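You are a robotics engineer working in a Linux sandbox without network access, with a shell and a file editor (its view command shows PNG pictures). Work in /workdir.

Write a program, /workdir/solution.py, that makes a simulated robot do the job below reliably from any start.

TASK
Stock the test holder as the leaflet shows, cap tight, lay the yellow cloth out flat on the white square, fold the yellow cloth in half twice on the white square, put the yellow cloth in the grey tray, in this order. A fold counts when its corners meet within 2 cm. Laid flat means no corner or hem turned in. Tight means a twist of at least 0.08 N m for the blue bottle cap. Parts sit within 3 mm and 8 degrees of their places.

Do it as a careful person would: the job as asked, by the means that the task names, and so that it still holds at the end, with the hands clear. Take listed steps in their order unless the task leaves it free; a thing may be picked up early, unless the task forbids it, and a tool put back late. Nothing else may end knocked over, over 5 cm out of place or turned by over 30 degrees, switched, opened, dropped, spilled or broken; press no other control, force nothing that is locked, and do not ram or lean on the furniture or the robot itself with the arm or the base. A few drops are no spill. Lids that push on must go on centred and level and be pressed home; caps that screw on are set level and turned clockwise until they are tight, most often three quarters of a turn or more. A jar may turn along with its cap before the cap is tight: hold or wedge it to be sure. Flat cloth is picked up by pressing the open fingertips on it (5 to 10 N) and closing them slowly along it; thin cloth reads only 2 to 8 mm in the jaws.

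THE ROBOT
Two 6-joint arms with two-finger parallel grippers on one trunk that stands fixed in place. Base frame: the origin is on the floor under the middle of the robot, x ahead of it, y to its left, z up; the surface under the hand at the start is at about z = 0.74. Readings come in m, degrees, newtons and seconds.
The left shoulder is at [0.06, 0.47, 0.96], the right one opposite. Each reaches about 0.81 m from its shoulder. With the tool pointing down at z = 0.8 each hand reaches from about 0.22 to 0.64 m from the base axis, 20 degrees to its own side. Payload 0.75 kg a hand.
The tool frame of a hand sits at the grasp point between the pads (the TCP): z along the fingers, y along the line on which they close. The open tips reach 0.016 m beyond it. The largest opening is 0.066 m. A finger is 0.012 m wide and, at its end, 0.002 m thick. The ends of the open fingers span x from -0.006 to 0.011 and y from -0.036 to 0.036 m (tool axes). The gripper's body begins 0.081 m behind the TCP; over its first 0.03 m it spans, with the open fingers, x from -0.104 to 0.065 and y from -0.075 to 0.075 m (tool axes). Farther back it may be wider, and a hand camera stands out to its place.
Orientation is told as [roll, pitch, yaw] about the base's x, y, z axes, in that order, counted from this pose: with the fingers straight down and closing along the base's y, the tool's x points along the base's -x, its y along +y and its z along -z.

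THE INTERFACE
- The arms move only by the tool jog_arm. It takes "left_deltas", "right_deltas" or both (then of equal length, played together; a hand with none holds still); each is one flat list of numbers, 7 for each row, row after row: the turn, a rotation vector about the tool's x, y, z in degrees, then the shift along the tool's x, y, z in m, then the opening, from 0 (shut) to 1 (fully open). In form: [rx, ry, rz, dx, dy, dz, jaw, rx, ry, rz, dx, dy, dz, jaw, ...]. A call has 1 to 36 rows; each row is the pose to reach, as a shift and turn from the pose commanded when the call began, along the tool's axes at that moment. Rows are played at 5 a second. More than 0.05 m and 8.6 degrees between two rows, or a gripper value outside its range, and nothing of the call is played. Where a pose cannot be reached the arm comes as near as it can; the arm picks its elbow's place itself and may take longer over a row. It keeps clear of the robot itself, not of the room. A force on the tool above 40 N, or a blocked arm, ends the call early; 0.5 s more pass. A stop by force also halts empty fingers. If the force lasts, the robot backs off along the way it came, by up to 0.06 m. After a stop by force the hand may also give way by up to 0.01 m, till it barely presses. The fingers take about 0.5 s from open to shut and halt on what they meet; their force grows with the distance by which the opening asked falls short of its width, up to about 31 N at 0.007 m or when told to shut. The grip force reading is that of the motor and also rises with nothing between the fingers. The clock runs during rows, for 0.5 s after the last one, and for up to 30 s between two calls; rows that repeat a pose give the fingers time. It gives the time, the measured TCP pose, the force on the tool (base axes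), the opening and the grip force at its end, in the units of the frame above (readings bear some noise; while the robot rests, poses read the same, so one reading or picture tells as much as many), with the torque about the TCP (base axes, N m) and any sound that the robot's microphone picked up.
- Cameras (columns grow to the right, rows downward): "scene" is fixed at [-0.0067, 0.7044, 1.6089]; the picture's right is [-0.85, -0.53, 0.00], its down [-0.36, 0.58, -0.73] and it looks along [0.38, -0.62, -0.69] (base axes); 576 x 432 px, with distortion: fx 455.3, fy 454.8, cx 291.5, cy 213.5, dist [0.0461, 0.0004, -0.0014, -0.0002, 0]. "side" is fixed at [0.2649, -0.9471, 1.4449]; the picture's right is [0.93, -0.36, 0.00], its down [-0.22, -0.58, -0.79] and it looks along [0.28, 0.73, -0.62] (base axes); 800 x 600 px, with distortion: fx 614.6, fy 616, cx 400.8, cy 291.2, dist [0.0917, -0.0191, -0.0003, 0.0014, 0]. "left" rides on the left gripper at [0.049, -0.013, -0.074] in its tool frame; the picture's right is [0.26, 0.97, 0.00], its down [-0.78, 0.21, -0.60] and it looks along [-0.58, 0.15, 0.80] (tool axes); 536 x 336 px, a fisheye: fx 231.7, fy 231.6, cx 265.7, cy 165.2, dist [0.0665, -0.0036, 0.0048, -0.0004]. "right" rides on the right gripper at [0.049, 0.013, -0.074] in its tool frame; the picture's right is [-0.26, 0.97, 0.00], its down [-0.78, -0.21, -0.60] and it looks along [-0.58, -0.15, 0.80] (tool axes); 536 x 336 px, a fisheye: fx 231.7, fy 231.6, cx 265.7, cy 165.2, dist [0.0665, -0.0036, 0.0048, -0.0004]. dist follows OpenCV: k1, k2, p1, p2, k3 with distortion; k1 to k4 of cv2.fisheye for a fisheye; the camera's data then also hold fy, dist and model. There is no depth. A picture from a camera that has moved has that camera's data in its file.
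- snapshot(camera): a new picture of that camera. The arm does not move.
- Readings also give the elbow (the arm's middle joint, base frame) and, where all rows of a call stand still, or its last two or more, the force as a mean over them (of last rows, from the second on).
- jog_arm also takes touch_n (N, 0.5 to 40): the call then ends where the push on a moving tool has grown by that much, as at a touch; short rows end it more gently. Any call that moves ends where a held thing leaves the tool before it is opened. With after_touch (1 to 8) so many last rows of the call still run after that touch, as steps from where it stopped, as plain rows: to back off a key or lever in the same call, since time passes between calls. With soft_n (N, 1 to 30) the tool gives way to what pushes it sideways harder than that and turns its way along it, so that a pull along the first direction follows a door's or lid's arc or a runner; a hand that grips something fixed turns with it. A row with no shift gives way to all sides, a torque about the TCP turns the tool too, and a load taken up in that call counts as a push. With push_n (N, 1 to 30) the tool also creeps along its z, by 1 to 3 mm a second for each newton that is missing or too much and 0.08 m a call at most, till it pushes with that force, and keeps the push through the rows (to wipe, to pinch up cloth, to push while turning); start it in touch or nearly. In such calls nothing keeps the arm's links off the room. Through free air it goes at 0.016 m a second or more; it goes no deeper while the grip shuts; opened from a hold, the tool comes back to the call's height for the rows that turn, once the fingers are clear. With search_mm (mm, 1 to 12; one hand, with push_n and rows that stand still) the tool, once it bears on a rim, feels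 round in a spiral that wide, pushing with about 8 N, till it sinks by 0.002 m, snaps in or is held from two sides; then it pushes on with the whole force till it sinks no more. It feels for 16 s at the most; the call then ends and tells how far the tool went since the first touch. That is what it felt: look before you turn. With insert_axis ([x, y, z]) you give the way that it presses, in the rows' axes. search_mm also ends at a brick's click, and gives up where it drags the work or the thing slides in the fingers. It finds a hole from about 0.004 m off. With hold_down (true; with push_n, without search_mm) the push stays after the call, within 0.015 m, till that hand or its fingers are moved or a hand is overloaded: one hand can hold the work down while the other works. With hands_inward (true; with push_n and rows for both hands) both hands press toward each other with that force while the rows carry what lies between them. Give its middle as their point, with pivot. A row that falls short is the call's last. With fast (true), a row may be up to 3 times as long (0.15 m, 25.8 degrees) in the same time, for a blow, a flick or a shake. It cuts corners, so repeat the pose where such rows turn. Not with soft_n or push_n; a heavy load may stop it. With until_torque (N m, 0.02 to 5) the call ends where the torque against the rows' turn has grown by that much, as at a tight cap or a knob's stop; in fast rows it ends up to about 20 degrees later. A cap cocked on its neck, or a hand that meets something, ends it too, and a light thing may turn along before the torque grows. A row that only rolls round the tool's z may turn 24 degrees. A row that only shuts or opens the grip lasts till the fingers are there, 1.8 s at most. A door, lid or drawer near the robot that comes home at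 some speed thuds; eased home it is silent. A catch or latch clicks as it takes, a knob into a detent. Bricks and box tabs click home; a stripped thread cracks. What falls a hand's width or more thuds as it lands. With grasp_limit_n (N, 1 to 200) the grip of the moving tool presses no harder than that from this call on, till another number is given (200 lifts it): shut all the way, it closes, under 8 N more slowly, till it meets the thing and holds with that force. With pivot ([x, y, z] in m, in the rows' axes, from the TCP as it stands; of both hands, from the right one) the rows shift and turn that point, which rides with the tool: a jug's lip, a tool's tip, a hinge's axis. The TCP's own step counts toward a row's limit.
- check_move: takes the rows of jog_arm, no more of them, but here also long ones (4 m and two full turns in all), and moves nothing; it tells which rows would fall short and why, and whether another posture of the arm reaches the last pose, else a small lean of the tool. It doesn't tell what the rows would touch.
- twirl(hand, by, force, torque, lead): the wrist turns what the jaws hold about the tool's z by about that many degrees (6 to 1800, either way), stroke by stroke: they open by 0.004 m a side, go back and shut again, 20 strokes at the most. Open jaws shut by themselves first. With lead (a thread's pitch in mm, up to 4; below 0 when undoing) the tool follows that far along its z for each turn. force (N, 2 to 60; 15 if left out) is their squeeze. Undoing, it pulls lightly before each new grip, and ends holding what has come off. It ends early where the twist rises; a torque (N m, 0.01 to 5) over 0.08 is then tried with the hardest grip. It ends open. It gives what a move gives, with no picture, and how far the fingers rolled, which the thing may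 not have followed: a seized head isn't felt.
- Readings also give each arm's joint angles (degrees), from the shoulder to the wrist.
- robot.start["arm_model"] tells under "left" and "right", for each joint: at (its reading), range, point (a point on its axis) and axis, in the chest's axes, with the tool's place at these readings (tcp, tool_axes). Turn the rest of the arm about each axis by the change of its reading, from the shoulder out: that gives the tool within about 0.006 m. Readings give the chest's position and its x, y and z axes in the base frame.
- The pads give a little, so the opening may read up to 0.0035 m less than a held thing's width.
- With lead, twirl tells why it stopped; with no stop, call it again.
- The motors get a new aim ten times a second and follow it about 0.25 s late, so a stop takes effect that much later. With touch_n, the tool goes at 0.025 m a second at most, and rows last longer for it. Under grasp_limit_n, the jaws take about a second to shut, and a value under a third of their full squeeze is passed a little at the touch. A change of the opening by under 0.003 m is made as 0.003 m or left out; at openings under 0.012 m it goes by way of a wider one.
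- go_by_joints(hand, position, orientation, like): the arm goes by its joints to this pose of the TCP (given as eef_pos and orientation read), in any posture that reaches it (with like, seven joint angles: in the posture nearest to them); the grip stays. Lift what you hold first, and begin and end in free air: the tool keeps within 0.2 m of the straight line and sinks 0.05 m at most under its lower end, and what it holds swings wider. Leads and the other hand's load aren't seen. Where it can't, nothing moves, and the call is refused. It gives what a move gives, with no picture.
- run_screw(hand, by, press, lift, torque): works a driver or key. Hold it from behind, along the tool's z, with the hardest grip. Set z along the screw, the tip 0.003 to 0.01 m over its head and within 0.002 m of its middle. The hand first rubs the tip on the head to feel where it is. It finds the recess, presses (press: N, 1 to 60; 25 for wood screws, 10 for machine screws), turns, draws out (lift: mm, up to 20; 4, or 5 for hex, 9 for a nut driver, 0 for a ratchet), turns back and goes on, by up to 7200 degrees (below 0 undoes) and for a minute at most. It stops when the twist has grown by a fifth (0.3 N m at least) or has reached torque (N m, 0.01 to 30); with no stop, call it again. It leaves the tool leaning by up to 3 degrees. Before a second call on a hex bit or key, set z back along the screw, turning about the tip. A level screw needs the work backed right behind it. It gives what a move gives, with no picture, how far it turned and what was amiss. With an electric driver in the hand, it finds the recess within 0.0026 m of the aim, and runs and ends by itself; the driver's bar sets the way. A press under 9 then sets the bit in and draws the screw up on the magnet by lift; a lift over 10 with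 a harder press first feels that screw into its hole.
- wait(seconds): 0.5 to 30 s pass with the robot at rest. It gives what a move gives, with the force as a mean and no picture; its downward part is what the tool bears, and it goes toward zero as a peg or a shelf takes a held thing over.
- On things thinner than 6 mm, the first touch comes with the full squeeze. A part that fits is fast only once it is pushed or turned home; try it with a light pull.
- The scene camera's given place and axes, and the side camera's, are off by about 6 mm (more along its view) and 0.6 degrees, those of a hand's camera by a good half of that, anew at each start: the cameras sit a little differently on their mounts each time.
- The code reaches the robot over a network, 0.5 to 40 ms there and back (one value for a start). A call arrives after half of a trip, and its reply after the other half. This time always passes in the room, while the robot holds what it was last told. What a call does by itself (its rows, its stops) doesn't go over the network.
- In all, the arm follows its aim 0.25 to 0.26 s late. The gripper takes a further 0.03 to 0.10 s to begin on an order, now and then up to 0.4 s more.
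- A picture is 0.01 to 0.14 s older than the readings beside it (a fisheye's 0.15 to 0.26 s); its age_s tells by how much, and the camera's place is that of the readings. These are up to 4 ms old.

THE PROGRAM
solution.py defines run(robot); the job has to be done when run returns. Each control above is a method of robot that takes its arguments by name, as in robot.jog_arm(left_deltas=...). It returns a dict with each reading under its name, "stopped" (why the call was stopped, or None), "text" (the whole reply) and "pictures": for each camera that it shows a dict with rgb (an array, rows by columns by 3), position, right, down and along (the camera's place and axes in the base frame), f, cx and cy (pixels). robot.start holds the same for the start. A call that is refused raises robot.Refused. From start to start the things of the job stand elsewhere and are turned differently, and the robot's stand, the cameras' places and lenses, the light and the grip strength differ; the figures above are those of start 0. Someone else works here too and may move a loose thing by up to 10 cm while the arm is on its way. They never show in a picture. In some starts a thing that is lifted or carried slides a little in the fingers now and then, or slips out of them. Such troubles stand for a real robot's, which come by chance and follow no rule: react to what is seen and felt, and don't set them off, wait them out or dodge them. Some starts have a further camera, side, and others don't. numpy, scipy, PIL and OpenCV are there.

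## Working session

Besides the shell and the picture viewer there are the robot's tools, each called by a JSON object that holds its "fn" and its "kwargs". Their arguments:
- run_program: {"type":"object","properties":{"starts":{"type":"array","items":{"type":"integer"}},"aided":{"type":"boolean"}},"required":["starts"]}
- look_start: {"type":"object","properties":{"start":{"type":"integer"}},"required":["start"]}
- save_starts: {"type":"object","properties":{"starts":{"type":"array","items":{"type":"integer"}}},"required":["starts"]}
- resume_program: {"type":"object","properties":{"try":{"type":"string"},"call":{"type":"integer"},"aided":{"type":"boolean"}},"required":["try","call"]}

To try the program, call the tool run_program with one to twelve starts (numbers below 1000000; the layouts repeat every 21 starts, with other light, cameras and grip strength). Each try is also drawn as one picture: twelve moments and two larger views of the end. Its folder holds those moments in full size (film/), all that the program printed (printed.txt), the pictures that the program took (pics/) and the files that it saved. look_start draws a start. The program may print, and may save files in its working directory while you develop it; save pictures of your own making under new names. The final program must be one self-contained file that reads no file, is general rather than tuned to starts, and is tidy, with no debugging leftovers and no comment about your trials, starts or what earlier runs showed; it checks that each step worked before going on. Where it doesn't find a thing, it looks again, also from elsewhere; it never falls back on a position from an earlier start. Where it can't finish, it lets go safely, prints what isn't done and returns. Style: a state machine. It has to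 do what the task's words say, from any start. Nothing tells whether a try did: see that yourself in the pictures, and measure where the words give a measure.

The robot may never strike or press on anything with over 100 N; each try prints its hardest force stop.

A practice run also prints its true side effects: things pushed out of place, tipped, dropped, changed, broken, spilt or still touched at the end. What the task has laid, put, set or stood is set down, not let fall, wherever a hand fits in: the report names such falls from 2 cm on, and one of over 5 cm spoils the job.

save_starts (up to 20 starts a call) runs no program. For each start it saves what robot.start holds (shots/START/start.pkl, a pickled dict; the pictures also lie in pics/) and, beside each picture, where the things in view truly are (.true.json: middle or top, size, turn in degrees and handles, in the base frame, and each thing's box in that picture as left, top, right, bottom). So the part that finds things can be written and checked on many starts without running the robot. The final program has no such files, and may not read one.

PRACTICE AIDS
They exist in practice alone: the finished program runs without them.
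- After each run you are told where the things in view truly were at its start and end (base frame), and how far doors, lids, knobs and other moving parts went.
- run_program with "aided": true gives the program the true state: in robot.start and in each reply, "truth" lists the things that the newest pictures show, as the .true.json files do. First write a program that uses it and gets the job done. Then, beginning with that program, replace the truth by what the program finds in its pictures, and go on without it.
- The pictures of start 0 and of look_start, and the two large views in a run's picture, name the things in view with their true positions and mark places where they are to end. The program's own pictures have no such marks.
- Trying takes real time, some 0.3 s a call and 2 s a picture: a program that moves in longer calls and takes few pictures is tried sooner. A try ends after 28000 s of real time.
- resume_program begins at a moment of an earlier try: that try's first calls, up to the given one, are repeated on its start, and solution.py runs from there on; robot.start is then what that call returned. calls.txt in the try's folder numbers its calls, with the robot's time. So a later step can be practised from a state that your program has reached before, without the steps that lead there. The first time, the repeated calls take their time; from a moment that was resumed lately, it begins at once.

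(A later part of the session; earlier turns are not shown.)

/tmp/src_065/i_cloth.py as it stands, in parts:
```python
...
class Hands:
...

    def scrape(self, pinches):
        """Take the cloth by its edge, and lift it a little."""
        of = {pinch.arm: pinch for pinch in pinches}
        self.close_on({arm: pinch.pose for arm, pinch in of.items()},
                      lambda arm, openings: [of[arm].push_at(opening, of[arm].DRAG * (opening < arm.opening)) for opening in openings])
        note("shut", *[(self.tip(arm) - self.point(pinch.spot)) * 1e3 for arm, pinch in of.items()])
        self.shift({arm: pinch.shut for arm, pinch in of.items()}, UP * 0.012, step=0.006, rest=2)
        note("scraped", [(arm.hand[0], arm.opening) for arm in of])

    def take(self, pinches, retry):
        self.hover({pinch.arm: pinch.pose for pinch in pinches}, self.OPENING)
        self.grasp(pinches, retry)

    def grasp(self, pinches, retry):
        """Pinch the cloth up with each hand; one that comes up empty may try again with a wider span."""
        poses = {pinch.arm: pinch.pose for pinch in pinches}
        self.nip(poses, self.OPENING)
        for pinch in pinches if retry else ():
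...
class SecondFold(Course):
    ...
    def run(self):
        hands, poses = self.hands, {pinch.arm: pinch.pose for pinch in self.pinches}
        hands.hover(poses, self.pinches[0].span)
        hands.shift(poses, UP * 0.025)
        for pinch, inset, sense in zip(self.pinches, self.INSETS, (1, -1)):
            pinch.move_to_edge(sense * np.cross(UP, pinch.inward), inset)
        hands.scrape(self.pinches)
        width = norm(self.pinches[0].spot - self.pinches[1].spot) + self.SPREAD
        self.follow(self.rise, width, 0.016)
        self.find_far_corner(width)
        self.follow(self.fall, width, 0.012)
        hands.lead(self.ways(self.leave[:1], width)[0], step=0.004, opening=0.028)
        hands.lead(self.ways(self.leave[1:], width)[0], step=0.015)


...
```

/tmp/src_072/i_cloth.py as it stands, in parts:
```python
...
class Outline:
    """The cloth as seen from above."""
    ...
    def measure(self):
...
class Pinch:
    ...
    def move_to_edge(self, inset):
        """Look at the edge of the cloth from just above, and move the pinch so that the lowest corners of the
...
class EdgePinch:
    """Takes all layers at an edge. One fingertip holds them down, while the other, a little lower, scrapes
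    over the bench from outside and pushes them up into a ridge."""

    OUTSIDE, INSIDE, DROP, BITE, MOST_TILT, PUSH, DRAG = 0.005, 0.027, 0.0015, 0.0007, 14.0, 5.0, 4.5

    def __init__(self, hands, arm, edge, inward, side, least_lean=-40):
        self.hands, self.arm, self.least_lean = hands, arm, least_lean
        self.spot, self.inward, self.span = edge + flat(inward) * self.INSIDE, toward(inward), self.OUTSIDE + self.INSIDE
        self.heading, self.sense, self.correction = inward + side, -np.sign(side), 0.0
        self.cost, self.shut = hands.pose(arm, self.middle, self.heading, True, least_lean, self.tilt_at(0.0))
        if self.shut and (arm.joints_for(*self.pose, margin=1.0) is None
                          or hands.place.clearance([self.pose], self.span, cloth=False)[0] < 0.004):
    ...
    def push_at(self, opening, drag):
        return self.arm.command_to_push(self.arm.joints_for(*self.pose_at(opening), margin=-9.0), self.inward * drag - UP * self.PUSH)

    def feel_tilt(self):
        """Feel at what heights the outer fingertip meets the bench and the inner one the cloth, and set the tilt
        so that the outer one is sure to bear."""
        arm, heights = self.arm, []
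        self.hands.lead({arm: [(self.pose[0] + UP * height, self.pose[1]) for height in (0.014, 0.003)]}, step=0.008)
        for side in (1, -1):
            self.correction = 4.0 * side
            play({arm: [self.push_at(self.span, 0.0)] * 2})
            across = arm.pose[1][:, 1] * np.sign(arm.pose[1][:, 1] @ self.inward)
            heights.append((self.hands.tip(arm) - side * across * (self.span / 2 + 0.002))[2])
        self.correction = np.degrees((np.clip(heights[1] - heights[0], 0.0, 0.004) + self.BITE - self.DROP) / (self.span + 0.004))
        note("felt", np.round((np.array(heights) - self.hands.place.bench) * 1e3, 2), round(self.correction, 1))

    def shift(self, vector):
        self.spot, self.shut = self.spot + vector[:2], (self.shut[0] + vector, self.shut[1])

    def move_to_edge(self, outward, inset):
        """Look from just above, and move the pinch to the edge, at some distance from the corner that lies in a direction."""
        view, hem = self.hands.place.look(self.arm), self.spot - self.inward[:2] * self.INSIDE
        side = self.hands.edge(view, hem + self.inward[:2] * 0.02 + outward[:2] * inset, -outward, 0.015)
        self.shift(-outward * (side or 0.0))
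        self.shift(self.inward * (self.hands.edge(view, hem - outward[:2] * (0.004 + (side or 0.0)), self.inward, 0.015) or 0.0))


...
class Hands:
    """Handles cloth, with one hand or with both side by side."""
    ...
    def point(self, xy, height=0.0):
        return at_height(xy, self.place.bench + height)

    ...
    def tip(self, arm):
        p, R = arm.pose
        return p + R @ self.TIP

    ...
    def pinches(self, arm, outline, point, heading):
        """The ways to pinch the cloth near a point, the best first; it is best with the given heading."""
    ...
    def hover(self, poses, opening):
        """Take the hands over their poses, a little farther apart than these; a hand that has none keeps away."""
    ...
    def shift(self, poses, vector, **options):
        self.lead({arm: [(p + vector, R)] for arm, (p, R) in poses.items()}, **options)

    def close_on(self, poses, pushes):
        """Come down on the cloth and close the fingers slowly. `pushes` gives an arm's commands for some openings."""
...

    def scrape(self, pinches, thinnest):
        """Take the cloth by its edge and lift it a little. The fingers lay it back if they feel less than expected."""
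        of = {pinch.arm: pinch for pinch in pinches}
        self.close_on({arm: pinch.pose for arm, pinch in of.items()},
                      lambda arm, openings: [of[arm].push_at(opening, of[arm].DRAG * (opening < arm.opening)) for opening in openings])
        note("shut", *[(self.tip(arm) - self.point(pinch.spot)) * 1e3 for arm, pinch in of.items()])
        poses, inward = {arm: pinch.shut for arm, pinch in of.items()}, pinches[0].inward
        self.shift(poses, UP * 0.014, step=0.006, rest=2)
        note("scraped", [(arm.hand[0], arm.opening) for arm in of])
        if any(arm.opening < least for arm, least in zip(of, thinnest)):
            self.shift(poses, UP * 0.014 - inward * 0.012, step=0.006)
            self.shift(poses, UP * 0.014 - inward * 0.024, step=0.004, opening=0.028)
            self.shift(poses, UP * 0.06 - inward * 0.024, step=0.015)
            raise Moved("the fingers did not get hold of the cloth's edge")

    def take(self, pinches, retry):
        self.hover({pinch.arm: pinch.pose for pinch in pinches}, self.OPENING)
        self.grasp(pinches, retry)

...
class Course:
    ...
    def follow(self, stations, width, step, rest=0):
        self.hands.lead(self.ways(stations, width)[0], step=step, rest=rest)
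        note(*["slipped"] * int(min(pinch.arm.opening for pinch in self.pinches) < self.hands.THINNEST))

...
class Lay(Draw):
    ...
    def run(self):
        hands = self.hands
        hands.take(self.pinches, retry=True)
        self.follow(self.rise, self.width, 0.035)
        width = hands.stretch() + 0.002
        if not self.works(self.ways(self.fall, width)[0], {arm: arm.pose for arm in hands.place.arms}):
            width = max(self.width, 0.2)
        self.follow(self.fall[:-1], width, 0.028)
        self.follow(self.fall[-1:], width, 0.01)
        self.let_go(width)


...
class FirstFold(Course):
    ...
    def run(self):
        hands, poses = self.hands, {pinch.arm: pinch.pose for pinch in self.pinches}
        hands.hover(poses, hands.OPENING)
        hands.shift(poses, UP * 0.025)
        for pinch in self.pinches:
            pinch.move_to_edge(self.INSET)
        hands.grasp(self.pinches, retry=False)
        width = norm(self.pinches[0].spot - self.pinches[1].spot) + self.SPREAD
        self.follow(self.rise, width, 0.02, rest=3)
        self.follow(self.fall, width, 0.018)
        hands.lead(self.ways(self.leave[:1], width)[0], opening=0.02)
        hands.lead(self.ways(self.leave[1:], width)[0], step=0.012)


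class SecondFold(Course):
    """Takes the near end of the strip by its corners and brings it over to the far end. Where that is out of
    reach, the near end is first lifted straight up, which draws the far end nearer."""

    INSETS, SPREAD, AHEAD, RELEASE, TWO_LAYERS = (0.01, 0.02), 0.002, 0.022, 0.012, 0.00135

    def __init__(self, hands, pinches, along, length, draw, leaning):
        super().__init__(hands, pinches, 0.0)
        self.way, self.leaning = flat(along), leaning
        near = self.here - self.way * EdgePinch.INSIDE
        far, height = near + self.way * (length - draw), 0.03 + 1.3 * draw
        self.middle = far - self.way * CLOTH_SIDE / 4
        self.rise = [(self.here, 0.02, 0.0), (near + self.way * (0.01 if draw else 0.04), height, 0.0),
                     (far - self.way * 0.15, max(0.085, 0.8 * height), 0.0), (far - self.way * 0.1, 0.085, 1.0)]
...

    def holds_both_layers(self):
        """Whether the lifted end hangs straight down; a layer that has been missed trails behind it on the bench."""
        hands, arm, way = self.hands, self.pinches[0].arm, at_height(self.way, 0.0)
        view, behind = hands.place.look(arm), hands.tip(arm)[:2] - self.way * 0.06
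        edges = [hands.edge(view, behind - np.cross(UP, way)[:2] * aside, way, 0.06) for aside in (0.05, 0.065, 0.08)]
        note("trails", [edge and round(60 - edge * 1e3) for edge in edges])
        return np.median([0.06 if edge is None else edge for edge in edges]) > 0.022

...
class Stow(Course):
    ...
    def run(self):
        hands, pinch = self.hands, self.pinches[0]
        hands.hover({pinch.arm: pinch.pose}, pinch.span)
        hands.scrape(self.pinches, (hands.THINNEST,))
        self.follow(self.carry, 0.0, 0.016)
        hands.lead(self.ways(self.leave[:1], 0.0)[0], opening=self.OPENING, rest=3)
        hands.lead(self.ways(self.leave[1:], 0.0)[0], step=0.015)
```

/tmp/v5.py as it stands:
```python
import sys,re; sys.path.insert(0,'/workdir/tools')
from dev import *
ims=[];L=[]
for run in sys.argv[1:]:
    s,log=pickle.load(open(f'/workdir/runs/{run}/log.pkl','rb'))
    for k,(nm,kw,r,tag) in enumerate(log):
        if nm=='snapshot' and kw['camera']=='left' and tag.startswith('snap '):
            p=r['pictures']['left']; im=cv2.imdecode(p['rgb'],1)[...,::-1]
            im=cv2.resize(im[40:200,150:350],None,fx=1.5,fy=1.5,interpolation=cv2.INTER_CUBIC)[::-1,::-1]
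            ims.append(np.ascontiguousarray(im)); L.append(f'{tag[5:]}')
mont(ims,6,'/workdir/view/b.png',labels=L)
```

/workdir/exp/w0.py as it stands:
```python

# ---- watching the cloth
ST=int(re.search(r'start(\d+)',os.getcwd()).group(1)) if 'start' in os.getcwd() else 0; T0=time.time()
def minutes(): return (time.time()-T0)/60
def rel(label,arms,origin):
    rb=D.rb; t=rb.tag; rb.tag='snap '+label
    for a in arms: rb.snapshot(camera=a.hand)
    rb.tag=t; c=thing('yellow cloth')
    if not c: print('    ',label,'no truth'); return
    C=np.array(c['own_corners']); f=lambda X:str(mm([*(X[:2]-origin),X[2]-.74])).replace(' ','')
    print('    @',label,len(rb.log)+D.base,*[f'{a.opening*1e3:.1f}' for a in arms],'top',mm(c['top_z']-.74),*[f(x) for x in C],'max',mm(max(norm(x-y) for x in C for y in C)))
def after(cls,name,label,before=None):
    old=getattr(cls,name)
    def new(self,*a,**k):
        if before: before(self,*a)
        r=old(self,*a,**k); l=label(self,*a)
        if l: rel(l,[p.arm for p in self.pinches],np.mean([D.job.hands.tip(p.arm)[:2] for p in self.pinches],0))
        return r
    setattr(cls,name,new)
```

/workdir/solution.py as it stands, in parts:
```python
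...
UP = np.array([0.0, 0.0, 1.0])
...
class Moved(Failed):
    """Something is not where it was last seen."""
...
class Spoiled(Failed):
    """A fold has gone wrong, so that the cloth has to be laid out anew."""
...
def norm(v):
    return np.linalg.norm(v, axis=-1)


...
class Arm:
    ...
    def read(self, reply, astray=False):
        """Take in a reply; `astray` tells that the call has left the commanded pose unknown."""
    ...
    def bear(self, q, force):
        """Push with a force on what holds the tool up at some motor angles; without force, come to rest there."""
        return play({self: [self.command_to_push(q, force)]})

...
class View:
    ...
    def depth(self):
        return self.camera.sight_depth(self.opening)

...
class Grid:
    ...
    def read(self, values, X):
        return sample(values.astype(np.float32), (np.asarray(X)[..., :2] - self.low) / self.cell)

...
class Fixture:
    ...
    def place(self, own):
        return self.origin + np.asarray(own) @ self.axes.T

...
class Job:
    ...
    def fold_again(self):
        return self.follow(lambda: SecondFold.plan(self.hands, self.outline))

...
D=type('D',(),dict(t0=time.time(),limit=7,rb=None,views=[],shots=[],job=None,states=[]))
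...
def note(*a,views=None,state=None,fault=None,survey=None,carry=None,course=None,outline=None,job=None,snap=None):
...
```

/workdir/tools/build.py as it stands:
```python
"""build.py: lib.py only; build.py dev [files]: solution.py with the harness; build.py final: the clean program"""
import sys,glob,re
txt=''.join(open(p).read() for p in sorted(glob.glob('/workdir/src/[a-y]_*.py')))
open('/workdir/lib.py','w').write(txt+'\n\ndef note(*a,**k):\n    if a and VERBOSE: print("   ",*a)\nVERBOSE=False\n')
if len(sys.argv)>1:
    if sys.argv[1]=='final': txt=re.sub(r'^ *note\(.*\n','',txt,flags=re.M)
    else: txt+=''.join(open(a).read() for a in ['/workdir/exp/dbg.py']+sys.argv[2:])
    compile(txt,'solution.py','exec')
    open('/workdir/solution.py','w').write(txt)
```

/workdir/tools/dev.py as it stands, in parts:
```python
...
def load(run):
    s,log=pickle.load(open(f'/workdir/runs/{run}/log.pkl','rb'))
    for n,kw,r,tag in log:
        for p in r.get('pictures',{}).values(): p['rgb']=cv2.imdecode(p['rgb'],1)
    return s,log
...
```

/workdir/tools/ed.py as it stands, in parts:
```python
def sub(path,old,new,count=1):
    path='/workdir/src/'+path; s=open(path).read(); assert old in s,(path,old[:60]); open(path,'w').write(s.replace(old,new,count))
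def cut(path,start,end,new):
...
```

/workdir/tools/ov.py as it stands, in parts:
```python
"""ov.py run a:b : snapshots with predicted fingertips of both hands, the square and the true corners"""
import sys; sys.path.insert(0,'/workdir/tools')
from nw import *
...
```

```bash
cd /workdir; cat > /tmp/e6.py <<'EOF'
import sys; sys.path.insert(0,'/workdir/tools')
from ed import *
f='i_cloth.py'
sub(f,'''    OUTSIDE, INSIDE, DROP, BITE, MOST_TILT, PUSH, DRAG = 0.005, 0.027, 0.0015, 0.0007, 14.0, 5.0, 4.5''','''    OUTSIDE, INSIDE, DROP, MOST_TILT, PUSH, DRAG = 0.005, 0.027, 0.0015, 14.0, 5.0, 4.5''')
sub(f,'''    def feel_tilt(self):
        """Feel at what heights the outer fingertip meets the bench and the inner one the cloth, and set the tilt
        so that the outer one is sure to bear."""''','''    def feel_tilt(self, bite):
        """Feel at what heights the outer fingertip meets the bench and the inner one the cloth, and set the tilt
        so that the outer one bears first, by some depth."""''')
sub(f,'''0.0, 0.004) + self.BITE - self.DROP)''','''0.0, 0.004) + bite - self.DROP)''')
s=open('/workdir/src/'+f).read()
a=s.index('    def scrape(self, pinches, thinnest):'); b=s.index('    def take(self, pinches, retry):')
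s=s[:a]+'''    def scrape(self, pinches):
        """Take the cloth by its edge and lift it a little."""
        of = {pinch.arm: pinch for pinch in pinches}
        self.close_on({arm: pinch.pose for arm, pinch in of.items()},
                      lambda arm, openings: [of[arm].push_at(opening, of[arm].DRAG * (opening < arm.opening)) for opening in openings])
        note("shut", *[(self.tip(arm) - self.point(pinch.spot)) * 1e3 for arm, pinch in of.items()])
        self.shift({arm: pinch.shut for arm, pinch in of.items()}, UP * 0.014, step=0.006, rest=2)
        note("scraped", [(arm.hand[0], arm.opening) for arm in of])

    def lay_back(self, pinches):
        """Let an edge that has been scraped up down again."""
        poses, inward = {pinch.arm: pinch.shut for pinch in pinches}, pinches[0].inward
        self.shift(poses, UP * 0.014 - inward * 0.011, step=0.006)
        self.shift(poses, UP * 0.014 - inward * 0.022, step=0.004, opening=pinches[0].span)
        self.shift(poses, UP * 0.045 - inward * 0.022, step=0.015)

'''+s[b:]
a=s.index('''        hands, poses = self.hands, {pinch.arm: pinch.pose for pinch in self.pinches}
        hands.hover(poses, self.pinches[0].span)'''); b=s.index('''        width = norm(self.pinches[0].spot - self.pinches[1].spot) + self.SPREAD
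        self.follow(self.rise[:-1], width, 0.016)''')
s=s[:a]+'''        hands = self.hands
        hands.hover({pinch.arm: pinch.pose for pinch in self.pinches}, self.pinches[0].span)
        self.take_corners()
'''+s[b:]
open('/workdir/src/'+f,'w').write(s)
sub(f,'''    INSETS, SPREAD, AHEAD, RELEASE, TWO_LAYERS = (0.01, 0.02), 0.002, 0.022, 0.012, 0.00135
''','''    INSETS, SPREAD, AHEAD, RELEASE = (0.01, 0.02), 0.002, 0.022, 0.012
    # For each try at the open corner: the outer fingertip's bite, and the least opening that counts as two layers.
    TRIES = (0.0006, 0.00165), (0.0002, 0.00165), (0.001, 0.00165), (0.0006, 0.00135)
''')
sub(f,'''    def holds_both_layers(self):''','''    def take_corners(self):
        """Scrape up the open corner and the one at the fold; a hand that feels too little tries again."""
        hands, empty = self.hands, list(self.pinches)
        for bite, two_layers in self.TRIES:
            hands.shift({pinch.arm: pinch.pose for pinch in empty}, UP * 0.025)
            for pinch, inset, sense in zip(self.pinches, self.INSETS, (1, -1)):
                if pinch in empty:
                    pinch.move_to_edge(sense * np.cross(UP, pinch.inward), inset)
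            if self.pinches[0] in empty:
                self.pinches[0].feel_tilt(bite)
            hands.scrape(empty)
            empty = [pinch for pinch, least in zip(self.pinches, (two_layers, hands.THINNEST)) if pinch.arm.opening < least]
            if not empty:
                return
            hands.lay_back(empty)
        if len(empty) == 1:
            hands.lay_back([pinch for pinch in self.pinches if pinch not in empty])
        raise Spoiled("the fingers did not get hold of both layers")

    def holds_both_layers(self):''')
sub(f,'''        hands.scrape(self.pinches, (hands.THINNEST,))
''','''        hands.scrape(self.pinches)
        if pinch.arm.opening < hands.THINNEST:
            hands.lay_back(self.pinches)
            raise Moved("the fingers did not get hold of the cloth's edge")
''')
EOF
python3 /tmp/e6.py && python3 tools/build.py && cat > exp/x3.py <<'EOF'
def outline_of(job):
    f=f'/tmp/outline_{ST}_{D.base}.pkl'
    O=Outline.__new__(Outline); O.mask=pickle.load(open(f,'rb')); O.whole=True; O.measure(); return O
def EXP(job):
    job.outline=O=outline_of(job); job.place.heap[:]=0; job.folds=1
    SecondFold.TRIES=((0.0007,0.01),)+SecondFold.TRIES[1:]
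    job.fold_again(); print('folds',job.folds,minutes()); rel('end',job.place.arms,np.zeros(2))
after(Hands,'scrape',lambda s,p:None)
_s=Hands.scrape
def _s2(self,p): _s(self,p); rel('scraped',[p[0].arm],p[0].spot)
Hands.scrape=_s2
D.limit=7
EOF
python3 tools/build.py dev exp/w0.py exp/x3.py && python3 -m py_compile solution.py; sed -n '/^class Course/,/^class Lift/p' src/i_cloth.py | head -90
```

```text
class Course:
    """A way to take the cloth with one hand or two, carry it, and lay it down so that it trails behind them.

    A station is the point between the hands, its height, and the share of the turn that they have made.
    """

    OPENING = Hands.OPENING

    def __init__(self, hands, pinches, turn):
        self.hands, self.pinches, self.turn = hands, pinches, turn
        self.here = np.mean([pinch.spot for pinch in pinches], 0)
        self.width = 2 * norm(pinches[0].spot - self.here)
        self.cost = sum(pinch.cost for pinch in pinches) + abs(turn) / 100

    def is_level(self, pinch, height, share):
        return height < 0.035

    def ways(self, stations, width):
        """Each hand's poses at some stations, and the cost of the worst of them."""
        hands, ways, worst = self.hands, {pinch.arm: [] for pinch in self.pinches}, 0.0
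        for (xy, height, share), pinch in itertools.product(stations, self.pinches):
            aside = about("z", self.turn * share) @ at_height(unit(pinch.spot - self.here), 0.0) * width / 2
            cost, pose = hands.pose(pinch.arm, hands.point(xy, height) + aside, pinch.heading + self.turn * share,
                                    self.is_level(pinch, height, share), pinch.least_lean)
            if pose is None:
                return None, np.inf
            ways[pinch.arm].append(pose)
            worst = max(worst, cost)
        return ways, worst

    def works(self, ways, starts):
        """Whether the hands can go through their poses, clear of things and of each other."""
        if not ways or min(self.hands.place.clearance(way, self.OPENING, cloth=False).min() for way in ways.values()) < 0.002:
            return False
        counts = np.max([arm.rows_needed(way, 0.05, starts[arm]) for arm, way in ways.items()], axis=0)
        paths = [arm.path_through(way, counts, starts[arm]) for arm, way in ways.items()]
        if any(path is None for path in paths):
            return False
        return len(ways) == 1 or min(Arm.gap_to(*ways, *pair) for pair in zip(*paths)) > 0.006

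    def rate(self, stations, width=None):
        """Add the cost of going through some stations; it is endless where that cannot be done."""
        ways, cost = self.ways([(self.here, 0.001, 0.0)] + stations, width or self.width) if self.cost < np.inf else (None, 0)
        self.cost += cost if self.works(ways, {pinch.arm: pinch.pose for pinch in self.pinches}) else np.inf

    def follow(self, stations, width, step, rest=0):
        self.hands.lead(self.ways(stations, width)[0], step=step, rest=rest)
        note(*["slipped"] * int(min(pinch.arm.opening for pinch in self.pinches) < self.hands.THINNEST))

    def poses_at(self, station, width):
        return {arm: way[0] for arm, way in self.ways([station], width)[0].items()}

    @staticmethod
    def best(courses, what, most=4):
        """The cheapest of the first few courses that can be run."""
        usable = list(itertools.islice((course for course in courses if course.cost < np.inf), most))
        if not usable:
            raise NoWay(f"the hands find no way to {what}")
        return min(usable, key=lambda course: course.cost)


class Draw(Course):
    """Draws the cloth by its edge along a heading to a point. The strip beyond the fingers hangs down, so they
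    stay above it and land with a step back: then it is not turned under."""

    BACK_STEP = 0.025

    def landing(self, edge, heading):
        self.way = flat(heading)
        self.touch = edge - self.way * self.hands.OPENING / 2
        return [(self.touch + self.way * self.BACK_STEP, 0.03, 1.0), (self.touch, 0.003, 1.0)]

    def let_go(self, width):
        self.hands.open_out(self.poses_at((self.touch, 0.0, 1.0), width))


class Tow(Draw):
    """Draws the cloth over the bench by one tip, which also pulls it out to its length."""

    def __init__(self, hands, pinch, end):
        heading = heading_of(end - pinch.spot)
        super().__init__(hands, [pinch], np.clip(wrap(heading + 180 - heading_of(pinch.inward)), -45, 45))
        self.middle = end - flat(heading) * 0.14
        landing = self.landing(end, heading)
        run = self.touch - self.here
        self.stations = [(self.here, 0.04, 0.0), (self.here + 0.45 * run, np.clip(norm(run) / 2, 0.04, 0.1), 0.5)] + landing
        self.rate(self.stations)

    @classmethod
    def plan(cls, hands, outline, goal, tried):
```

{"fn": "resume_program", "kwargs": {"try": "055_start38", "call": 235, "aided": true}}

```text
start 38: the program ran to its end; ended at 457 s after 44 calls; force stops 0; side effects: none; picture: runs/075_start38/film.png
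truly, at the start (base frame, m): cleaner bottle middle [0.572, -0.107, 0.776], turned 79.0 degrees; black loupe middle [0.518, -0.3, 0.755], turned -3.0 degrees; orange brush middle [0.579, -0.196, 0.745], turned -164.0 degrees; green test cell middle [0.571, -0.294, 0.765], turned 42.0 degrees; green test cell middle [0.657, -0.187, 0.765], turned -159.0 degrees; green test cell middle [0.662, -0.395, 0.765], turned -113.0 degrees; blue bottle cap middle [0.62, -0.387, 0.747], turned -159.0 degrees; yellow cloth middle [0.33, -0.18, 0.76], its own corners [[0.309, -0.111, 0.741], [0.261, -0.184, 0.741], [0.305, -0.255, 0.741], [0.412, -0.165, 0.74]], 26% lying open; white square top [0.435, 0.09, 0.74], turned -90.0 degrees; grey tray top [0.341, -0.456, 0.743], turned -91.0 degrees; grey tray middle [0.341, -0.456, 0.751], turned -91.0 degrees; green safe speaker middle [0.347, -0.586, 0.756], turned -90.0 degrees; silver power switch middle [0.305, -0.586, 0.757], turned -90.0 degrees; green safe speaker middle [0.347, -0.622, 0.756], turned -90.0 degrees; silver power switch middle [0.305, -0.622, 0.757], turned -90.0 degrees; white parts board middle [0.325, -0.64, 0.747], turned -90.0 degrees
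truly, at the end (base frame, m): cleaner bottle middle [0.572, -0.107, 0.776], turned 79.0 degrees; black loupe middle [0.518, -0.3, 0.755], turned -3.0 degrees; orange brush middle [0.579, -0.196, 0.745], turned -164.0 degrees; green test cell middle [0.571, -0.294, 0.765], turned 42.0 degrees; green test cell middle [0.657, -0.187, 0.765], turned -159.0 degrees; green test cell middle [0.662, -0.395, 0.765], turned -113.0 degrees; blue bottle cap middle [0.62, -0.387, 0.747], turned -159.0 degrees; yellow cloth middle [0.498, 0.12, 0.744], its own corners [[0.558, 0.178, 0.745], [0.563, 0.176, 0.744], [0.551, 0.18, 0.749], [0.557, 0.174, 0.743]], 27% lying open; white square top [0.435, 0.09, 0.74], turned -90.0 degrees; grey tray top [0.341, -0.456, 0.743], turned -91.0 degrees; blue t-shirt middle [0.505, 0.417, 0.757], its own corners (two of the hem, then the upper outer ends) [[0.349, 0.239, 0.767], [0.602, 0.361, 0.796], [0.644, 0.41, 0.799], [0.304, 0.541, 0.744]], the middle of its top edge [0.587, 0.537, 0.757], 30% lying open
```

```bash
cd /workdir; cat runs/075_start38/out.txt | cut -c1-250; python3 /tmp/v5.py 075_start38
```

```text
RESUMED /workdir/runs/055_start38/states.pkl inspect_cloth
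   SecondFold 3.8 [('l', [319, 175], 90), ('r', [321, 78], 90)] turn 0 way [1. 0.]
      edge [-1.5 -1.5 -1.5 -1.5]
      edge [0.5 0.5 0.5 0.5 0.5]
      edge [4.5 6.  7.  7.  7. ]
      edge [0.  0.  0.5 0.5 0.5]
      felt [0.09 1.76] 1.4
      shut [ 0.84  -4.191  1.574] [-4.64   2.756  6.262]
      scraped [('l', 0.0021), ('r', 0.0017)]
    @ scraped 255 2.1 top 28 [237,0,4] [4,0,26] [4,-2,26] [238,-4,4] max 235
      edge [2.5 2.  2.  2. ]
      edge [-0.5 -0.5 -0.5 -1.  -1.5]
      felt [0.14 1.34] -0.2
      shut [ 2.062 -4.634  1.498]
      scraped [('l', 0.0021)]
    @ scraped 268 2.1 top 32 [237,3,4] [6,-2,26] [5,5,26] [238,-1,4] max 234
      edge [32.  32.  32.  31.5 31.5]
      edge [33.  32.5 32.5 32.5 32. ]
      edge [35.  34.5 33.5 33. ]
      trails [28, 27, 26]
      edge [2.5 3.  3.  3.5 3.5]
      edge [-4.5 -4.  -4.  -4.  -4.5]
      far corner [552.224 182.429] 3.00000000000003 -3.9999999999999862
folds 1 4.278777233759562
    @ end 279 27.9 28.3 top 23 [558,178,5] [563,176,4] [551,180,9] [557,174,3] max 14
END 279 456.4
```

```bash
cd /workdir; cp -r src /tmp/src_076; cat > exp/b1.py <<'EOF'

# ---- batch
D.limit=63
EOF
echo -n "minutes()>61" > exp/stop.txt; python3 tools/build.py dev exp/w0.py exp/b1.py && python3 -m py_compile solution.py && python3 -m pyflakes solution.py 2>/dev/null | head
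```

```text
(no output)
```

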